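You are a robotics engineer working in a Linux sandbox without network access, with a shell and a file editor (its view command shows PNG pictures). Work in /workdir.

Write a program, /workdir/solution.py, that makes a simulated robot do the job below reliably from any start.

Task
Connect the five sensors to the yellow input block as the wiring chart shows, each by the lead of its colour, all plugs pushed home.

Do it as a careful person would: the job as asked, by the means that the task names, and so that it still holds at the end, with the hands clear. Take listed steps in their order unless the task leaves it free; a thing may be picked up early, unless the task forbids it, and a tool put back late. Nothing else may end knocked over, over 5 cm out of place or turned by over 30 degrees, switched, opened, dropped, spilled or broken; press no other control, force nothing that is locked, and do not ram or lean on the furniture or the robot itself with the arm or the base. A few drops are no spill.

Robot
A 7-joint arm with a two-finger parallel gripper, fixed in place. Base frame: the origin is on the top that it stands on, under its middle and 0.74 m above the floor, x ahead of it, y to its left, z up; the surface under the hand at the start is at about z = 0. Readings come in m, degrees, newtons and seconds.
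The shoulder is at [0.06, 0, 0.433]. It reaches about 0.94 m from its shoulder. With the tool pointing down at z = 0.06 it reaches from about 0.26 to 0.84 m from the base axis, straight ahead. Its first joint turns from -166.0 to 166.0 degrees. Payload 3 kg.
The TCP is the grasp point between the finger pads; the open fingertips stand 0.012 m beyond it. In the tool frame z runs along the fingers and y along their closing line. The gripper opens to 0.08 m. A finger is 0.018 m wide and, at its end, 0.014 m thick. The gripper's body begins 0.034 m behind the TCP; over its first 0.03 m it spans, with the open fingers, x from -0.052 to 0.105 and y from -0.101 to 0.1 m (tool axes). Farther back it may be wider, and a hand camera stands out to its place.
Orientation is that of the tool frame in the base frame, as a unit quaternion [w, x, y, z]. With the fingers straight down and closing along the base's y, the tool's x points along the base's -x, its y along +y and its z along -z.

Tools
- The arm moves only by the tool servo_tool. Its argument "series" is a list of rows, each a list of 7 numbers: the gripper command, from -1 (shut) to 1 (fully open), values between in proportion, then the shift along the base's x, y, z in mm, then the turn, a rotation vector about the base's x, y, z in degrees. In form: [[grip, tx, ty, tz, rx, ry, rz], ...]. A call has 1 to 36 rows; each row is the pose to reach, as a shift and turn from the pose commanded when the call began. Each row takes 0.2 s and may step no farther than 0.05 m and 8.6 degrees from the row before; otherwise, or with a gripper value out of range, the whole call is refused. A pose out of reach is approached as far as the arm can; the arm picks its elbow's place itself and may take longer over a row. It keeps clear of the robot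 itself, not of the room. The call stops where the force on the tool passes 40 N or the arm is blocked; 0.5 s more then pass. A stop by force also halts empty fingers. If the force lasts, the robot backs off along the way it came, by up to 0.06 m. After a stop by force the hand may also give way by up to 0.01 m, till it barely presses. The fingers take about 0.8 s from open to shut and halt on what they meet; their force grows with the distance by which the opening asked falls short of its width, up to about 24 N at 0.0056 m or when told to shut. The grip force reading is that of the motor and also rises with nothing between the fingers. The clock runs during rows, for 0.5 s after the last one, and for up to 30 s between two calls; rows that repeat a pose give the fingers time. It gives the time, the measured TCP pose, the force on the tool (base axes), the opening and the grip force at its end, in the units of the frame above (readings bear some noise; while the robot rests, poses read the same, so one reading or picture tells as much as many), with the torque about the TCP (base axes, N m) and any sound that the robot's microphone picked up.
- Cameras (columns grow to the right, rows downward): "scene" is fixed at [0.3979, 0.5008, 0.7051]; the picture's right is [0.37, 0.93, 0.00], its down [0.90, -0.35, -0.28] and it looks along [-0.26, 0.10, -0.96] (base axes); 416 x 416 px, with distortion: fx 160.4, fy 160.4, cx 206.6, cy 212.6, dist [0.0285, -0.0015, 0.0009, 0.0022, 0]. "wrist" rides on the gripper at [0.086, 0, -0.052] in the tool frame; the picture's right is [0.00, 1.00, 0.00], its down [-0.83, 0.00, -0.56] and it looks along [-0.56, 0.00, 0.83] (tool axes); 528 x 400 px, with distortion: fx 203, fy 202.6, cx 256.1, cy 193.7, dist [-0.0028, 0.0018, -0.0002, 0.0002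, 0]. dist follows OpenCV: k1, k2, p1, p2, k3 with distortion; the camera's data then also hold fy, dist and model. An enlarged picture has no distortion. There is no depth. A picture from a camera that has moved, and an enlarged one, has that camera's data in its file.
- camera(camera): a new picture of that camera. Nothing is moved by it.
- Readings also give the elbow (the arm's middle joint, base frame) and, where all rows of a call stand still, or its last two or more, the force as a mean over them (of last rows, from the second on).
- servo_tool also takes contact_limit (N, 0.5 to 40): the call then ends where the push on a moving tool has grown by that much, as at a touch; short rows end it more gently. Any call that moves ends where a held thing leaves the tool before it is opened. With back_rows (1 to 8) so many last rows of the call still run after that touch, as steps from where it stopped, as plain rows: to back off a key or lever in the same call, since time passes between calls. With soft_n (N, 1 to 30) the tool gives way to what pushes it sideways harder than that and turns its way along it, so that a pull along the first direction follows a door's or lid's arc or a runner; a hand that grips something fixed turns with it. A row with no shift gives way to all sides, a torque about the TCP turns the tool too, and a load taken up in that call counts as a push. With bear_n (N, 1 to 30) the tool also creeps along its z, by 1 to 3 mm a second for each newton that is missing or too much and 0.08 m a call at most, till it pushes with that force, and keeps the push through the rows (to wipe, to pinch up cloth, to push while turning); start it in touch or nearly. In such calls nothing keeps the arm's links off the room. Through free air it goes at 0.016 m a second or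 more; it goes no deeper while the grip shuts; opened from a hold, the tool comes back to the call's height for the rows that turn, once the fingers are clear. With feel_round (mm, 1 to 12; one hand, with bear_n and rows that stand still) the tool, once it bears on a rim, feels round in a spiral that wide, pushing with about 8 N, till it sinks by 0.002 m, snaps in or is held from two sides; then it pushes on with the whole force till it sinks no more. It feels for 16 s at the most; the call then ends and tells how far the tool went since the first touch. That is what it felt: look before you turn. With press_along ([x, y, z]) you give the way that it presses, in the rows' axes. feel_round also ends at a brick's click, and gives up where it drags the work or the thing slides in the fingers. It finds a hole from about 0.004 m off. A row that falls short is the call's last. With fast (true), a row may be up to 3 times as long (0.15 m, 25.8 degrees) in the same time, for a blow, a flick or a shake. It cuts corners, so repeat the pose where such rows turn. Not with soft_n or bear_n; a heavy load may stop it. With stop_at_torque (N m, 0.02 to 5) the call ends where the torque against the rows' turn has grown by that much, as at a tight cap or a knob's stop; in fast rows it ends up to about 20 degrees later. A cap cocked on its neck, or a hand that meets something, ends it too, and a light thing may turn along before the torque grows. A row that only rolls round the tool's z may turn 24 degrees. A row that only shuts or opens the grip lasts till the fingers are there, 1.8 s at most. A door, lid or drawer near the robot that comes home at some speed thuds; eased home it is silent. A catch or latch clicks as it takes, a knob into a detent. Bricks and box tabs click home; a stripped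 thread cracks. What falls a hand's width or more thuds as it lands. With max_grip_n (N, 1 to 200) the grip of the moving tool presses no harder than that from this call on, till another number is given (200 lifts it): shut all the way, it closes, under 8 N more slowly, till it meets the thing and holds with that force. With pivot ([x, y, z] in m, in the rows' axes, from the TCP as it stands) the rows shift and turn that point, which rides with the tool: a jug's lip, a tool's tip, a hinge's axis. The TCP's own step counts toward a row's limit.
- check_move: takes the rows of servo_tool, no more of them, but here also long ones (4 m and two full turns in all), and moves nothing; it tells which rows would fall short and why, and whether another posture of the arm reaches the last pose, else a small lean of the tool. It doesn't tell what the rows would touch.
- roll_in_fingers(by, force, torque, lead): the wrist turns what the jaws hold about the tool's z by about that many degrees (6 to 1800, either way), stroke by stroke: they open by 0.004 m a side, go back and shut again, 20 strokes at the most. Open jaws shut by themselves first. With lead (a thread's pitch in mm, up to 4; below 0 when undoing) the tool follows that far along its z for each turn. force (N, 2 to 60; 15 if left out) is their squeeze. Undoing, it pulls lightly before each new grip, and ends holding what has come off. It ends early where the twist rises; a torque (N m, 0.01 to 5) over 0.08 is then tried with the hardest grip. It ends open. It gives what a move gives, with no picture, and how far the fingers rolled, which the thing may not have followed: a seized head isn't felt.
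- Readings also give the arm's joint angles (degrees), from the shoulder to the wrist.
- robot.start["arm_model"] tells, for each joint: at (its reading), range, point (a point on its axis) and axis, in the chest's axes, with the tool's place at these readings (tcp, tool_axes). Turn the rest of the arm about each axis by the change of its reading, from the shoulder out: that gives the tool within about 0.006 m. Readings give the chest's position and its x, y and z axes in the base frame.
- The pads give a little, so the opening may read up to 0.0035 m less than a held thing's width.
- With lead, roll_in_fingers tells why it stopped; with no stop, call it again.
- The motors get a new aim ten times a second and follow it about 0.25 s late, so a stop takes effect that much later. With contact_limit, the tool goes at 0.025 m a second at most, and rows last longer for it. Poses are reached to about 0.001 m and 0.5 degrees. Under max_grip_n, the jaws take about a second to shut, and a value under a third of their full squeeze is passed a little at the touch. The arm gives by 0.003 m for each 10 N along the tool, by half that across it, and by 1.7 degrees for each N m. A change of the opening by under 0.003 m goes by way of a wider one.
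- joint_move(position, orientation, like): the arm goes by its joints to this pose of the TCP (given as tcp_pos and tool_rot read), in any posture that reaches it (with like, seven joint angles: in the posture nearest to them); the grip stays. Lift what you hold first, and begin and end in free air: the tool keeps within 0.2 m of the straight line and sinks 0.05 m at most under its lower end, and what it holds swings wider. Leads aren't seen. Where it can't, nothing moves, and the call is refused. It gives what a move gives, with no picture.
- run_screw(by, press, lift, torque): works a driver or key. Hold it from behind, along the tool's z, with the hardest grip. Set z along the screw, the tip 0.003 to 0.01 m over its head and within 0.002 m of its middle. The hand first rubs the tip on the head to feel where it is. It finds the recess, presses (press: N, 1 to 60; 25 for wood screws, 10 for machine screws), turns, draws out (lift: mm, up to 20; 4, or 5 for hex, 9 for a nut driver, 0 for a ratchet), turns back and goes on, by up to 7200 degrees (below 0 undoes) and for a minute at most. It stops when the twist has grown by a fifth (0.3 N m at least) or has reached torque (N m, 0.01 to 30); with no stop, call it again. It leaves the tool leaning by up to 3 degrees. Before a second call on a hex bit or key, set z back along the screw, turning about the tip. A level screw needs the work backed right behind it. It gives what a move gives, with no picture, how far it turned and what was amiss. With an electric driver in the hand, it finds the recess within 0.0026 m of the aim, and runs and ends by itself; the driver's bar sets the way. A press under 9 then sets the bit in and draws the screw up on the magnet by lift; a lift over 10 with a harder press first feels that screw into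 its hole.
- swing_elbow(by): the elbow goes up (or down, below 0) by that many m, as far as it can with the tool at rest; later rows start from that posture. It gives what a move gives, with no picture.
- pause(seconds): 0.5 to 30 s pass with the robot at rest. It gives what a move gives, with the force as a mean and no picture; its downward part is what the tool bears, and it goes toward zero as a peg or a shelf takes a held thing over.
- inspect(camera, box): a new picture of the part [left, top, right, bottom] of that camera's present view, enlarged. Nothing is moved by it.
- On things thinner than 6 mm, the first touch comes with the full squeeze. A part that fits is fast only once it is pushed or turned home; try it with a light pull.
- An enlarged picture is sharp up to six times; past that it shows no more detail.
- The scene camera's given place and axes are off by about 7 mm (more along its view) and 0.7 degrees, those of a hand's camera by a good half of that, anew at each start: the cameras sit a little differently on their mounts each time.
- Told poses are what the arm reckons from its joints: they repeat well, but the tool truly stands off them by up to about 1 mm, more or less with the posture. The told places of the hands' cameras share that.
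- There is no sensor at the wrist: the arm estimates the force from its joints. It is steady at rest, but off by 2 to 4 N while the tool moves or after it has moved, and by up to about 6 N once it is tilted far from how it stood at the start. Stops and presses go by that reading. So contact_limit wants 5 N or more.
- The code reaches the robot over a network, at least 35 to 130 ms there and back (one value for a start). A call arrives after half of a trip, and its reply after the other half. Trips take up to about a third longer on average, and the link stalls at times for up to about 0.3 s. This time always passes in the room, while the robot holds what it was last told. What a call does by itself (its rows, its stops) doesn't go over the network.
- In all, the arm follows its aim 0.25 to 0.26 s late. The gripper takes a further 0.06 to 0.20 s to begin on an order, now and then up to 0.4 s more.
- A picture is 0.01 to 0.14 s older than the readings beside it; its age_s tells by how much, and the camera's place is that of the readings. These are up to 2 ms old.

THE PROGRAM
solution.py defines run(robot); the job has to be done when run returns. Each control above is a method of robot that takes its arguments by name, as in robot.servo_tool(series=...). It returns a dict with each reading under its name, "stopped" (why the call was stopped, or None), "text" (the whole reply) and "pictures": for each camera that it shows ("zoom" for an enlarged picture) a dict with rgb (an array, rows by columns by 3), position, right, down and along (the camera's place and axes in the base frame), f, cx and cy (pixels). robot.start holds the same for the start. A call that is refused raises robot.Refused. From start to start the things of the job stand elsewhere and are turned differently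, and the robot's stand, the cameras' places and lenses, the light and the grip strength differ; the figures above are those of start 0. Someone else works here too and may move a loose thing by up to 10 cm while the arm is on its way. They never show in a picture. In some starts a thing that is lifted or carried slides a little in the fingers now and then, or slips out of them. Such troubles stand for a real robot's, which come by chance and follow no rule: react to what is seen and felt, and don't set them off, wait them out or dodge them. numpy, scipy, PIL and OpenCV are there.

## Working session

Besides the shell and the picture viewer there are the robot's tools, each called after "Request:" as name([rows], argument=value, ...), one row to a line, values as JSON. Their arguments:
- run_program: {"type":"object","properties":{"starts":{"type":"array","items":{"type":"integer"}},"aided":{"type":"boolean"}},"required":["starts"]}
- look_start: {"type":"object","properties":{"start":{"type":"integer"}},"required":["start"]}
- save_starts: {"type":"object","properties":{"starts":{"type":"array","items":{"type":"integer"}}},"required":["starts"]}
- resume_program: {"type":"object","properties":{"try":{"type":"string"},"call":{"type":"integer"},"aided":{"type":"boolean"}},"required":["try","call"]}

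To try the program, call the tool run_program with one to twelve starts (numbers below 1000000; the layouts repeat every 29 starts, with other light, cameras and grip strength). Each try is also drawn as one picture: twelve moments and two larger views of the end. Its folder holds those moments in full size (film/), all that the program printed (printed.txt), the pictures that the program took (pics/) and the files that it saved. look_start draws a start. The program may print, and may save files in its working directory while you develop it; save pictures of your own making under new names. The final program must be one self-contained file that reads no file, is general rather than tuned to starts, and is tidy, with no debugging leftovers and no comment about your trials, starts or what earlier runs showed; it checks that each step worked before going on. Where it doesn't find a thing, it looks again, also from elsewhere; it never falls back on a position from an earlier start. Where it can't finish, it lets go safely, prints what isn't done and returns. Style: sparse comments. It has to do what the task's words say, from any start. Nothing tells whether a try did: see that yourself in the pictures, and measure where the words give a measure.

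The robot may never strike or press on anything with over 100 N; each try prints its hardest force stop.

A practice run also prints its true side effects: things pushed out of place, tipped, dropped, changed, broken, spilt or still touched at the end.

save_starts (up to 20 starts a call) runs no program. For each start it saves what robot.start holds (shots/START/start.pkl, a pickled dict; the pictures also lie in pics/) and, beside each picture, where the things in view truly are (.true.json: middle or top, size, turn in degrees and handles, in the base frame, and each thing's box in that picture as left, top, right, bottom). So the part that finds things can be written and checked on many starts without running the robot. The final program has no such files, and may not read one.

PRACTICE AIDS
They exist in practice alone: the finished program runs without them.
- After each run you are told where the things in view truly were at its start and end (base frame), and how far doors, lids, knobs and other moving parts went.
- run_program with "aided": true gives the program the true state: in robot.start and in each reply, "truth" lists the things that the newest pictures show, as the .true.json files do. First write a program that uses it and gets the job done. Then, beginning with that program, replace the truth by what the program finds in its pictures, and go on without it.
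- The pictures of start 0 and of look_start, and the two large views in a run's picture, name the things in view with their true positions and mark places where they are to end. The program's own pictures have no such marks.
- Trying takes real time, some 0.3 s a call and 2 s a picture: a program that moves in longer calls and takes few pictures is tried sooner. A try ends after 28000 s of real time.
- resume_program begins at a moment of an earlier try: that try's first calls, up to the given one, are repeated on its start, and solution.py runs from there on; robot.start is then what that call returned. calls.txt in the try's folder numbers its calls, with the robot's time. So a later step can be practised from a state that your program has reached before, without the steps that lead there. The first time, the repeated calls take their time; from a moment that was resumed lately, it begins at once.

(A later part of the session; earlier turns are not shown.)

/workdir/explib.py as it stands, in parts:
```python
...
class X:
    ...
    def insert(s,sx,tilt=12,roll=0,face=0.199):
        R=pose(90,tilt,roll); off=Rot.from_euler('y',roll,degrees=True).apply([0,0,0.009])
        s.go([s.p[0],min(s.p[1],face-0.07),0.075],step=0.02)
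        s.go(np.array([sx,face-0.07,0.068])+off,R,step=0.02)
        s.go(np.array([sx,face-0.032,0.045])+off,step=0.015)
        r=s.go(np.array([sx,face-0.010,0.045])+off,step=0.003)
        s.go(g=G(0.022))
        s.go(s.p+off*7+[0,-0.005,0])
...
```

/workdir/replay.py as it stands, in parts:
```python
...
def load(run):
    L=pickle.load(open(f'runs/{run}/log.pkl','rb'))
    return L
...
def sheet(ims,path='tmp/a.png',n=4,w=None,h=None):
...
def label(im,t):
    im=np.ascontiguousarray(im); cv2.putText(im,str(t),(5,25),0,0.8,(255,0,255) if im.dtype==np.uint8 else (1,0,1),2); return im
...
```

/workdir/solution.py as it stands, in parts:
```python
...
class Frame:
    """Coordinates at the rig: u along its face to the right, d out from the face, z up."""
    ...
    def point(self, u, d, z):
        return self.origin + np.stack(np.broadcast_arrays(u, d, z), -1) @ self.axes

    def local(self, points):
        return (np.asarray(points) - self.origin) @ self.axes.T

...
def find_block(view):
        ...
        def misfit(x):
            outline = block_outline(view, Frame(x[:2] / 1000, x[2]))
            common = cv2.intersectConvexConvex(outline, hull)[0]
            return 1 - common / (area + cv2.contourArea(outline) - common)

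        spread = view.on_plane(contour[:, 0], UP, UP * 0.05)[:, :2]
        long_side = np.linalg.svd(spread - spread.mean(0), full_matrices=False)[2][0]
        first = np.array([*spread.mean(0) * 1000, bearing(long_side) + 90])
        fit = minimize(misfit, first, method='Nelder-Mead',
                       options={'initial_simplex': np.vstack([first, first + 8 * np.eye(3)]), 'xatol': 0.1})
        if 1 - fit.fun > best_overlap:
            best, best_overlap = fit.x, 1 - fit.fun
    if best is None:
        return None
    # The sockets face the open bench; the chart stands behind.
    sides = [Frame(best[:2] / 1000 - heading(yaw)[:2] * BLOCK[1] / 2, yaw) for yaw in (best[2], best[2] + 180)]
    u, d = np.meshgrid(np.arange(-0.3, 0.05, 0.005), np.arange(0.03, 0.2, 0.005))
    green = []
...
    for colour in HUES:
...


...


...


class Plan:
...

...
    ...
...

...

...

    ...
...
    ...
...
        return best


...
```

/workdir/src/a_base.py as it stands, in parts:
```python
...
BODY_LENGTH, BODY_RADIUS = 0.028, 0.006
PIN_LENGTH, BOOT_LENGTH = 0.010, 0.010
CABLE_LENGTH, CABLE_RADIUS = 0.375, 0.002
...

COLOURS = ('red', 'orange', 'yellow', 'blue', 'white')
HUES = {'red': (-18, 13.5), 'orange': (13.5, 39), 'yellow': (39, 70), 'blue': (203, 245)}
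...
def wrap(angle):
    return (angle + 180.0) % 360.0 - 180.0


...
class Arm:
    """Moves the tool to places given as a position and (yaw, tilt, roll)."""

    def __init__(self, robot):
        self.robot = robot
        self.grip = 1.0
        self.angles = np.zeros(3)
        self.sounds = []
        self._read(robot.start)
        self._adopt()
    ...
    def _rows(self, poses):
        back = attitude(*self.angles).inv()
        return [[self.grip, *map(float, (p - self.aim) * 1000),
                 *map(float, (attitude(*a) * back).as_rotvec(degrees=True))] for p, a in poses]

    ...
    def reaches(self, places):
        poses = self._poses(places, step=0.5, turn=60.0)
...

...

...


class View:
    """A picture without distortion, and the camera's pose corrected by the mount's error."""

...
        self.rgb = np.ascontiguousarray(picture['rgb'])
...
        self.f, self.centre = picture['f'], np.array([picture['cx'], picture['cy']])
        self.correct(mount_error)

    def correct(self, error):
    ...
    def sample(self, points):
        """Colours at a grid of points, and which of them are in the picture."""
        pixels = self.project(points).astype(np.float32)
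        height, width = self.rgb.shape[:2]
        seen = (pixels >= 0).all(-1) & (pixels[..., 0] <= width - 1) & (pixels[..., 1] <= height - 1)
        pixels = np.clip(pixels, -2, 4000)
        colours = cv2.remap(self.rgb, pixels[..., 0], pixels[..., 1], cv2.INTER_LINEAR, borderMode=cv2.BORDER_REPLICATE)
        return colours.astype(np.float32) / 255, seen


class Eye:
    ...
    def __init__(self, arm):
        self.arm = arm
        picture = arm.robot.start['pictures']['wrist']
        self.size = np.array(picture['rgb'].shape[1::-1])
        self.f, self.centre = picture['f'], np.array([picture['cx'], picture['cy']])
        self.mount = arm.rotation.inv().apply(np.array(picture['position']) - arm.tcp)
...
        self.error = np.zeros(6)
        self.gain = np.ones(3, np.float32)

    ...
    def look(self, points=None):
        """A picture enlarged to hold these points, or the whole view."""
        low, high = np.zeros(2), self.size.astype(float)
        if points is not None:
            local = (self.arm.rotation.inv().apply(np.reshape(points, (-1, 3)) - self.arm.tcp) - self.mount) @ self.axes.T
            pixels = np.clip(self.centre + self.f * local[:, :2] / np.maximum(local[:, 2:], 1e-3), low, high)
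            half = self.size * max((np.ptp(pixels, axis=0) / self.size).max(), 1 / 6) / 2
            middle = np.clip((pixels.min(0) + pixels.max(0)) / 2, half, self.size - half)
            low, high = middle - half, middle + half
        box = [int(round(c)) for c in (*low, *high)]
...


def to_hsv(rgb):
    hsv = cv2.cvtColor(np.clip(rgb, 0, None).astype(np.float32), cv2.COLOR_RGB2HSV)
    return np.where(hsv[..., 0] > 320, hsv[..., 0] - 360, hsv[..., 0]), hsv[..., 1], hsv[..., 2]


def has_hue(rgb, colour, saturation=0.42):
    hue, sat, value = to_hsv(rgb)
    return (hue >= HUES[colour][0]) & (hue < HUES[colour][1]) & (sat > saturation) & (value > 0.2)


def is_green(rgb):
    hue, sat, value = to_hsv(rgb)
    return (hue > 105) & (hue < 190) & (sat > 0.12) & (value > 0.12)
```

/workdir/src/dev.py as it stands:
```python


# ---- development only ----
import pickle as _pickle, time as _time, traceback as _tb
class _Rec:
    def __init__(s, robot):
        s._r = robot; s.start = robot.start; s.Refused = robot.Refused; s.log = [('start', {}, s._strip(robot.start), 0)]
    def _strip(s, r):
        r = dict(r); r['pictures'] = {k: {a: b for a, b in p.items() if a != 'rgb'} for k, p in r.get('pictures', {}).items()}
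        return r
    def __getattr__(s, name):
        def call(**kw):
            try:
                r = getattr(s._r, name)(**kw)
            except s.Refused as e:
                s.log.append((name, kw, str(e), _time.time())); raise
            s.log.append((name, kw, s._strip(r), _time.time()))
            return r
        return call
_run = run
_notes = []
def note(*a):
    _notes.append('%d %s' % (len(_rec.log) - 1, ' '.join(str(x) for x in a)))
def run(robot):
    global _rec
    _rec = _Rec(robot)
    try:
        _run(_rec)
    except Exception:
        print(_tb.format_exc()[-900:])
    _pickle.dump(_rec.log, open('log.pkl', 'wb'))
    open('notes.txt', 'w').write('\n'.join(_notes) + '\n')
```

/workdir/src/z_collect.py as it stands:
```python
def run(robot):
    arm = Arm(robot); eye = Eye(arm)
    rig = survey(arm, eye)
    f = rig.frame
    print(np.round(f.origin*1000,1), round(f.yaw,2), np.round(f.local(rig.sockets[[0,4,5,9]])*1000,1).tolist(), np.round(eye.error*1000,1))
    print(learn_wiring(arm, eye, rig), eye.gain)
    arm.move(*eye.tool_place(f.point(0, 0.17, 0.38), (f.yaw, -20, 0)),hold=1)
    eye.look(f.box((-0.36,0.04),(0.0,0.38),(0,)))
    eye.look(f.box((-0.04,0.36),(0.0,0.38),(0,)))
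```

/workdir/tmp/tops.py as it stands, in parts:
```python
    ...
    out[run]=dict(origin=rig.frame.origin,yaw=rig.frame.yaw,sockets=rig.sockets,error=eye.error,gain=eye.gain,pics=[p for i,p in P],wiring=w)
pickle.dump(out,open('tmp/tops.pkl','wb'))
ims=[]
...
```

```bash
cd /workdir && ls src && python3 - <<'E'
s=open('src/a_base.py').read()
s=s.replace('''    def __init__(self, picture, mount_error):
        self.rgb = np.ascontiguousarray(picture['rgb'])
        self.told = np.array(picture['position'], float), np.array([picture[k] for k in ('right', 'down', 'along')])
''','''    def __init__(self, picture, position, mount_error):
        self.rgb = np.ascontiguousarray(picture['rgb'])
        self.told = position, camera_axes(picture)
''')
s=s.replace('''class View:
''','''def camera_axes(picture):
    return np.array([picture[name] for name in ('right', 'down', 'along')], float)


class View:
''')
s=s.replace("self.axes = arm.rotation.inv().apply(np.array([picture[k] for k in ('right', 'down', 'along')]))","self.axes = arm.rotation.inv().apply(camera_axes(picture))")
s=s.replace("""        return View(self.arm.robot.inspect(camera='wrist', box=box)['pictures']['zoom'], self.error)
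""","""        picture = self.arm.robot.inspect(camera='wrist', box=box)['pictures']['zoom']
        return View(picture, self.arm.tcp + self.axes @ self.mount @ camera_axes(picture), self.error)
""")
s=s.replace('''def short_rows(reply):
    return 'would fall short' in reply


''','').replace("return not short_rows(self.robot.check_move(series=self._rows(poses)))","return 'fall short' not in self.robot.check_move(series=self._rows(poses))['text']")
open('src/a_base.py','w').write(s)
E
cat > src/d_leads.py <<'E'
UNSEEN, OTHER, BENCH, DARK, FIRST_COLOUR = range(5)


def classify(rgb, seen):
    """Label each pixel of a white-balanced picture, judging light and dark by the bench nearby."""
    green = (is_green(rgb) & seen).astype(np.float32)
    if green.sum() < 200:
        return np.where(seen, OTHER, UNSEEN), rgb
    usual = np.median(rgb[green > 0], axis=0)
    green *= np.abs(np.log(rgb[..., 1] / usual[1] + 1e-3)) < 0.6
    size = rgb.shape[1::-1]
    small = cv2.resize(np.dstack([rgb * green[..., None], green]), (size[0] // 4, size[1] // 4), interpolation=cv2.INTER_AREA)
    small = cv2.resize(cv2.GaussianBlur(small, (0, 0), 5), size)
    bench = (small[..., :3] + 0.02 * usual) / (small[..., 3:] + 0.02)
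    ratio = rgb / bench
    level = ratio.mean(-1)
    labels = np.full(seen.shape, OTHER)
    labels[(np.ptp(ratio, axis=-1) < 0.09 + 0.06 * level) & (level > 0.5) & (level < 1.22)] = BENCH
    labels[ratio.max(-1) < 0.55] = DARK
    for colour in HUES:
        labels[has_hue(rgb, colour, 0.38) & (ratio.max(-1) > 1.0)] = FIRST_COLOUR + COLOURS.index(colour)
    labels[(to_hsv(rgb)[1] < 0.14) & (ratio[..., 0] > 1.45) & (level > 1.27)] = FIRST_COLOUR + COLOURS.index('white')
    return np.where(seen, labels, UNSEEN), ratio


@dataclass
class Plug:
    colour: str
    at: np.ndarray  # (u, d) of the body's middle
    angle: float  # where the pin points: 0 is at the rig, 90 to the left
    score: float = 0.0
    path: np.ndarray = None  # the cable, from the boot on

    @property
    def ahead(self):
        return pointing(self.angle)

    @property
    def tail(self):
        return self.at - self.ahead * (BODY_LENGTH / 2 + BOOT_LENGTH)


def pointing(angle):
    return -np.stack([np.sin(np.radians(angle)), np.cos(np.radians(angle))], -1)


def angle_of(direction):
    return np.degrees(np.arctan2(-direction[..., 0], -direction[..., 1]))


def patch(along, across, step=0.001):
    """Points that fill a rectangle, as (along, across)."""
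    axes = [np.linspace(*span, max(2, int(round((span[1] - span[0]) / step)) + 1)) for span in (along, across)]
    return np.stack(np.meshgrid(*axes), -1).reshape(-1, 2)


def both_sides(points):
    return np.vstack([points, points * [1, -1]])


def placed(points, at, angle):
    """A pattern of (along, across) points laid down at each given place and angle."""
    ahead, left = pointing(angle)[..., None, :], pointing(np.asarray(angle) + 90)[..., None, :]
    return np.asarray(at)[..., None, :] + points[:, :1] * ahead + points[:, 1:] * left


class Plan:
    """The bench seen from one camera position, flattened into (u, d) at the height of a lying plug."""

    def __init__(self, views, frame, gain, us, ds, cell=0.001):
        self.frame, self.cell, self.corner = frame, cell, np.array([us[0], ds[0]])
        self.camera = frame.local(views[0].position)
        u, d = np.meshgrid(np.arange(*us, cell), np.arange(*ds, cell))
        self.labels = np.full(u.shape, UNSEEN)
        self.ratio = np.zeros(u.shape + (3,), np.float32)
        depth = np.zeros(u.shape)
        for view in views:
            rgb, seen = view.sample(frame.point(u, d, BODY_RADIUS))
            labels, ratio = classify(cv2.GaussianBlur(rgb * gain, (0, 0), 0.5), seen)
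            inside = ndimage.distance_transform_cdt(np.pad(seen, 1))[1:-1, 1:-1]
            better = inside > depth
            self.labels[better], self.ratio[better], depth[better] = labels[better], ratio[better], inside[better]
        self.labels[self.shadow(RIG_SPAN, (-0.06, 0.009), (0, 0.006)) | self.shadow(RIG_SPAN, (-0.2, 0.002), (0, 0.078))] = OTHER

    def apparent(self, points):
        """Where (u, d, z) points show in the plan."""
        points = np.asarray(points, float)
        return self.camera[:2] + (points[..., :2] - self.camera[:2]) * ((self.camera[2] - BODY_RADIUS) / (self.camera[2] - points[..., 2:]))

    def actual(self, at, z):
        """Where something at height z is that shows here."""
        return self.camera[:2] + (at - self.camera[:2]) * (self.camera[2] - z) / (self.camera[2] - BODY_RADIUS)

    def shadow(self, us, ds, zs):
        """The part of the plan that a box covers."""
        zs = np.minimum(zs, self.camera[2] - 0.01)
        corners = (self.apparent(list(itertools.product(us, ds, zs))) - self.corner) / self.cell
        mask = np.zeros(self.labels.shape, np.uint8)
        return cv2.fillConvexPoly(mask, cv2.convexHull(np.round(corners).astype(np.int32)), 1) > 0

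    def at(self, image, points, outside=0.0):
        index = np.moveaxis((np.asarray(points) - self.corner) / self.cell, -1, 0)[::-1]
        return ndimage.map_coordinates(image, index, output=np.float32, order=1, cval=outside)

    def mask(self, colour):
        return self.labels == FIRST_COLOUR + COLOURS.index(colour)

    def smooth(self, mask, sigma=0.0007):
        return cv2.GaussianBlur(mask.astype(np.float32), (0, 0), sigma / self.cell)

    def plugs(self, colour, count, hidden=None):
        """The best matches for a lying plug: a coloured body with a dark boot at one end."""
        own = self.mask(colour) if hidden is None else self.mask(colour) & ~hidden
        others = (self.labels >= FIRST_COLOUR) & ~self.mask(colour)
        others = ndimage.binary_dilation(others, iterations=int(0.0015 / self.cell)) & ~own
        body, dark = self.smooth(own + 0.55 * others), self.smooth((self.ratio.max(-1) < 0.68) + 0.4 * others)
        solid = self.smooth(own)
        terms = [(body, patch((-0.013, 0.013), (-0.005, 0.005), 0.002), 0.7),
                 (solid, patch((-0.013, 0.013), (-0.005, 0.005), 0.002), 0.3),
                 (dark, patch((-0.021, -0.016), (-0.001, 0.001), 0.002), 0.5),
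                 (solid, both_sides(patch((-0.012, 0.012), (0.0075, 0.0085), 0.003)), -0.35),
                 (solid, patch((0.0165, 0.018), (-0.005, 0.005), 0.002), -0.25),
                 (solid, patch((-0.019, -0.016), (-0.004, 0.004), 0.002), -0.25),
                 (body, patch((-0.031, -0.026), (-0.0005, 0.0005), 0.002), 0.2)]

        def score(at, angle):
            return sum(weight * self.at(image, placed(points, at, angle)).mean(-1) for image, points, weight in terms)

        thick = ndimage.distance_transform_edt(ndimage.binary_closing(own, iterations=2)) * self.cell > 0.0038
        stride = int(round(0.002 / self.cell))
        seeds = np.argwhere(thick[::stride, ::stride])[:1500, ::-1] * stride * self.cell + self.corner
        found = []
        if len(seeds):
            angles = np.arange(-180.0, 180.0, 12.0)
            scores = np.stack([score(seeds, np.full(len(seeds), angle)) for angle in angles], 1)
            while len(found) < count and scores.max() > 0.95:
                seed, turn = np.unravel_index(scores.argmax(), scores.shape)
                first = np.array([*seeds[seed] * 1000, angles[turn] / 4])
                fit = minimize(lambda x: -score(x[:2] / 1000, x[2] * 4), first, method='Nelder-Mead',
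                               options={'initial_simplex': np.vstack([first, first + 1.5 * np.eye(3)]), 'xatol': 0.05})
                plug = Plug(colour, fit.x[:2] / 1000, wrap(fit.x[2] * 4), -fit.fun)
                offsets = seeds - plug.at
                scores[(np.abs(offsets @ plug.ahead) < 0.022) & (np.abs(offsets @ pointing(plug.angle + 90)) < 0.008)] = 0
                scores[seed] = 0
                if plug.score > 1.15:
                    found.append(plug)
        return found

    def trace(self, colour, start, angle, goal=None):
        """Follow a cable from a point and direction, under whatever crosses it, in steps of STEP."""
        own = self.mask(colour)
        cover = ndimage.binary_dilation((self.labels >= FIRST_COLOUR) & ~own) | (self.labels == UNSEEN)
        reward = 2.4 * np.minimum(self.smooth(own, 0.0013), 0.85) - 1.0
        reward = np.where(cover & ~own, np.maximum(reward, -0.1), reward)
        turns = np.array([-24, -14, -7, -2.5, 0, 2.5, 7, 14, 24.0])
        paths, angles, totals = np.array([[start]]), np.array([angle], float), np.zeros(1)
        best, best_total = paths[0], 0.0
        for step in range(int(1.2 * CABLE_LENGTH / STEP)):
            new_angles = (angles[:, None] + turns).ravel()
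            parents = np.repeat(np.arange(len(angles)), len(turns))
            ends = paths[parents, -1] + STEP * pointing(new_angles)
            gained = (self.at(reward, ends, -0.3) + self.at(reward, (ends + paths[parents, -1]) / 2, -0.3)) / 2
            new_totals = totals[parents] + gained - np.tile((turns / 26) ** 2, len(angles))
            order = np.argsort(-new_totals)
            cells = np.round(np.column_stack([ends / 0.002, new_angles / 12])[order]).astype(int)
            keep = order[np.sort(np.unique(cells, axis=0, return_index=True)[1])[:120]]
            paths = np.concatenate([paths[parents[keep]], ends[keep, None]], 1)
            angles, totals = new_angles[keep], new_totals[keep]
            final = totals.copy()
            if goal is not None and step * STEP > 0.75 * CABLE_LENGTH:
                final += 15 * (np.linalg.norm(paths[:, -1] - goal, axis=1) < 0.005)
            if final.max() > best_total:
                best, best_total = paths[final.argmax()], final.max()
        return best


E
python3 - <<'E'
s=open('/workdir/src/a_base.py').read()
s=s.replace("CABLE_LENGTH, CABLE_RADIUS = 0.375, 0.002\n","CABLE_LENGTH, CABLE_RADIUS = 0.375, 0.002\nRIG_SPAN = (-0.255, 0.215)\nSTEP = 0.005\n")
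open('/workdir/src/a_base.py','w').write(s)
E
cat > build.sh <<'E'
#!/bin/bash
cd /workdir
cat src/[a-h]_*.py ${1:-} src/dev.py > solution.py
E
chmod +x build.sh; ./build.sh src/z_collect.py; cat > draw.py <<'E'
import numpy as np, cv2
PAL=np.array([[0,0,0],[120,90,120],[60,110,90],[15,15,15],[230,40,40],[250,140,30],[240,230,40],[50,100,255],[255,255,255]],np.uint8)
def draw(S,plan,plugs=(),paths=(),k=1,photo=False,marks=()):
    im=PAL[plan.labels] if not photo else (np.clip(plan.ratio*[0.42,0.56,0.5],0,1)*255).astype(np.uint8)
    im=cv2.resize(im,None,fx=k,fy=k,interpolation=cv2.INTER_NEAREST if k>=1 else cv2.INTER_AREA)
    px=lambda p:np.round(((np.asarray(p)-plan.corner)/plan.cell+0.5)*k).astype(np.int32)
    for p in plugs:
        c=S.placed(np.array([[-.014,-.006],[.014,-.006],[.024,0],[.014,.006],[-.014,.006]]),p.at,p.angle)
        cv2.polylines(im,[px(c)],True,(255,0,255),1)
    for p in paths:
        if p is not None: cv2.polylines(im,[px(p)],False,(0,0,0),1)
    for m in marks: cv2.polylines(im,[px(m)],False,(0,255,255),1)
    return im
E
cat > tmp/pl.py <<'E'
import sys,time; sys.path.insert(0,'.')
import solution as S, numpy as np, pickle
from replay import *
from draw import draw
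D=pickle.load(open('tmp/tops.pkl','rb')); ims=[]
for run,o in D.items():
    t=time.time()
    f=S.Frame(o['origin'],o['yaw'])
    plan=S.Plan([S.View(p,np.array(p['position']),o['error']) for p in o['pics']],f,o['gain'],(-0.38,0.32),(-0.0,0.38))
    P=[];T=[];txt=''
    for c in S.COLOURS:
        ps=plan.plugs(c,3); P+=ps; txt+=c[0]+str([round(p.score,2) for p in ps]).replace('np.float32','')
        if ps:
            T.append(plan.trace(c,ps[0].tail,ps[0].angle+180,ps[1].tail if len(ps)>1 else None)); txt+='%d '%((len(T[-1])-1)*5)
    print(run,txt,round(time.time()-t,1))
    ims.append(label(draw(S,plan,P,T),run[9:]))
sheet(ims[:9],n=3)
E
python3 tmp/pl.py
```

```text
a_base.py
b_rig.py
c_chart.py
dev.py
z_collect.py
013_start5 r[np.float64(1.64), np.float64(1.63)]370 o[np.float64(1.64), np.float64(1.64)]365 y[np.float64(1.63), np.float64(1.63)]355 b[np.float64(1.62), np.float64(1.62)]375 w[np.float64(1.63), np.float64(1.6)]375  1.1
013_start21 r[np.float64(1.62), np.float64(1.63)]375 o[np.float64(1.59), np.float64(1.56)]370 y[np.float64(1.64), np.float64(1.62)]370 b[np.float64(1.63), np.float64(1.63)]370 w[np.float64(1.64), np.float64(1.6)]375  1.1
014_start2 r[np.float64(1.62), np.float64(1.62)]370 o[np.float64(1.63), np.float64(1.62)]370 y[np.float64(1.64), np.float64(1.64)]370 b[np.float64(1.62), np.float64(1.61)]370 w[np.float64(1.58), np.float64(1.6)]370  1.0
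014_start9 r[np.float64(1.61), np.float64(1.6)]370 o[np.float64(1.6), np.float64(1.62)]370 y[np.float64(1.61), np.float64(1.6)]370 b[np.float64(1.6), np.float64(1.62)]370 w[np.float64(1.61), np.float64(1.59)]375  1.1
014_start12 r[np.float64(1.6), np.float64(1.61)]375 o[np.float64(1.59), np.float64(1.56)]370 y[np.float64(1.53), np.float64(1.47)]365 b[np.float64(1.62), np.float64(1.61)]370 w[np.float64(1.57), np.float64(1.57)]375  1.1
014_start16 r[np.float64(1.62), np.float64(1.62)]375 o[np.float64(1.63), np.float64(1.59)]370 y[np.float64(1.63), np.float64(1.62)]350 b[np.float64(1.6), np.float64(1.57)]365 w[np.float64(1.58), np.float64(1.58)]375  1.0
014_start18 r[np.float64(1.62), np.float64(1.62)]375 o[np.float64(1.6), np.float64(1.6)]370 y[np.float64(1.62), np.float64(1.64)]370 b[np.float64(1.63), np.float64(1.61)]365 w[np.float64(1.6), np.float64(1.63)]380  1.0
014_start19 r[np.float64(1.62), np.float64(1.59)]370 o[np.float64(1.61), np.float64(1.61)]365 y[np.float64(1.62), np.float64(1.62)]370 b[np.float64(1.62), np.float64(1.62)]370 w[np.float64(1.59), np.float64(1.58)]375  1.0
014_start23 r[np.float64(1.63), np.float64(1.62)]375 o[np.float64(1.64), np.float64(1.64)]370 y[np.float64(1.56), np.float64(1.59)]365 b[]w[np.float64(1.61), np.float64(1.61)]375  0.9
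014_start25 r[np.float64(1.62), np.float64(1.63)]375 o[np.float64(1.64), np.float64(1.64)]370 y[np.float64(1.64), np.float64(1.62)]365 b[np.float64(1.62), np.float64(1.62)]370 w[np.float64(1.62), np.float64(1.62)]370  1.0
```

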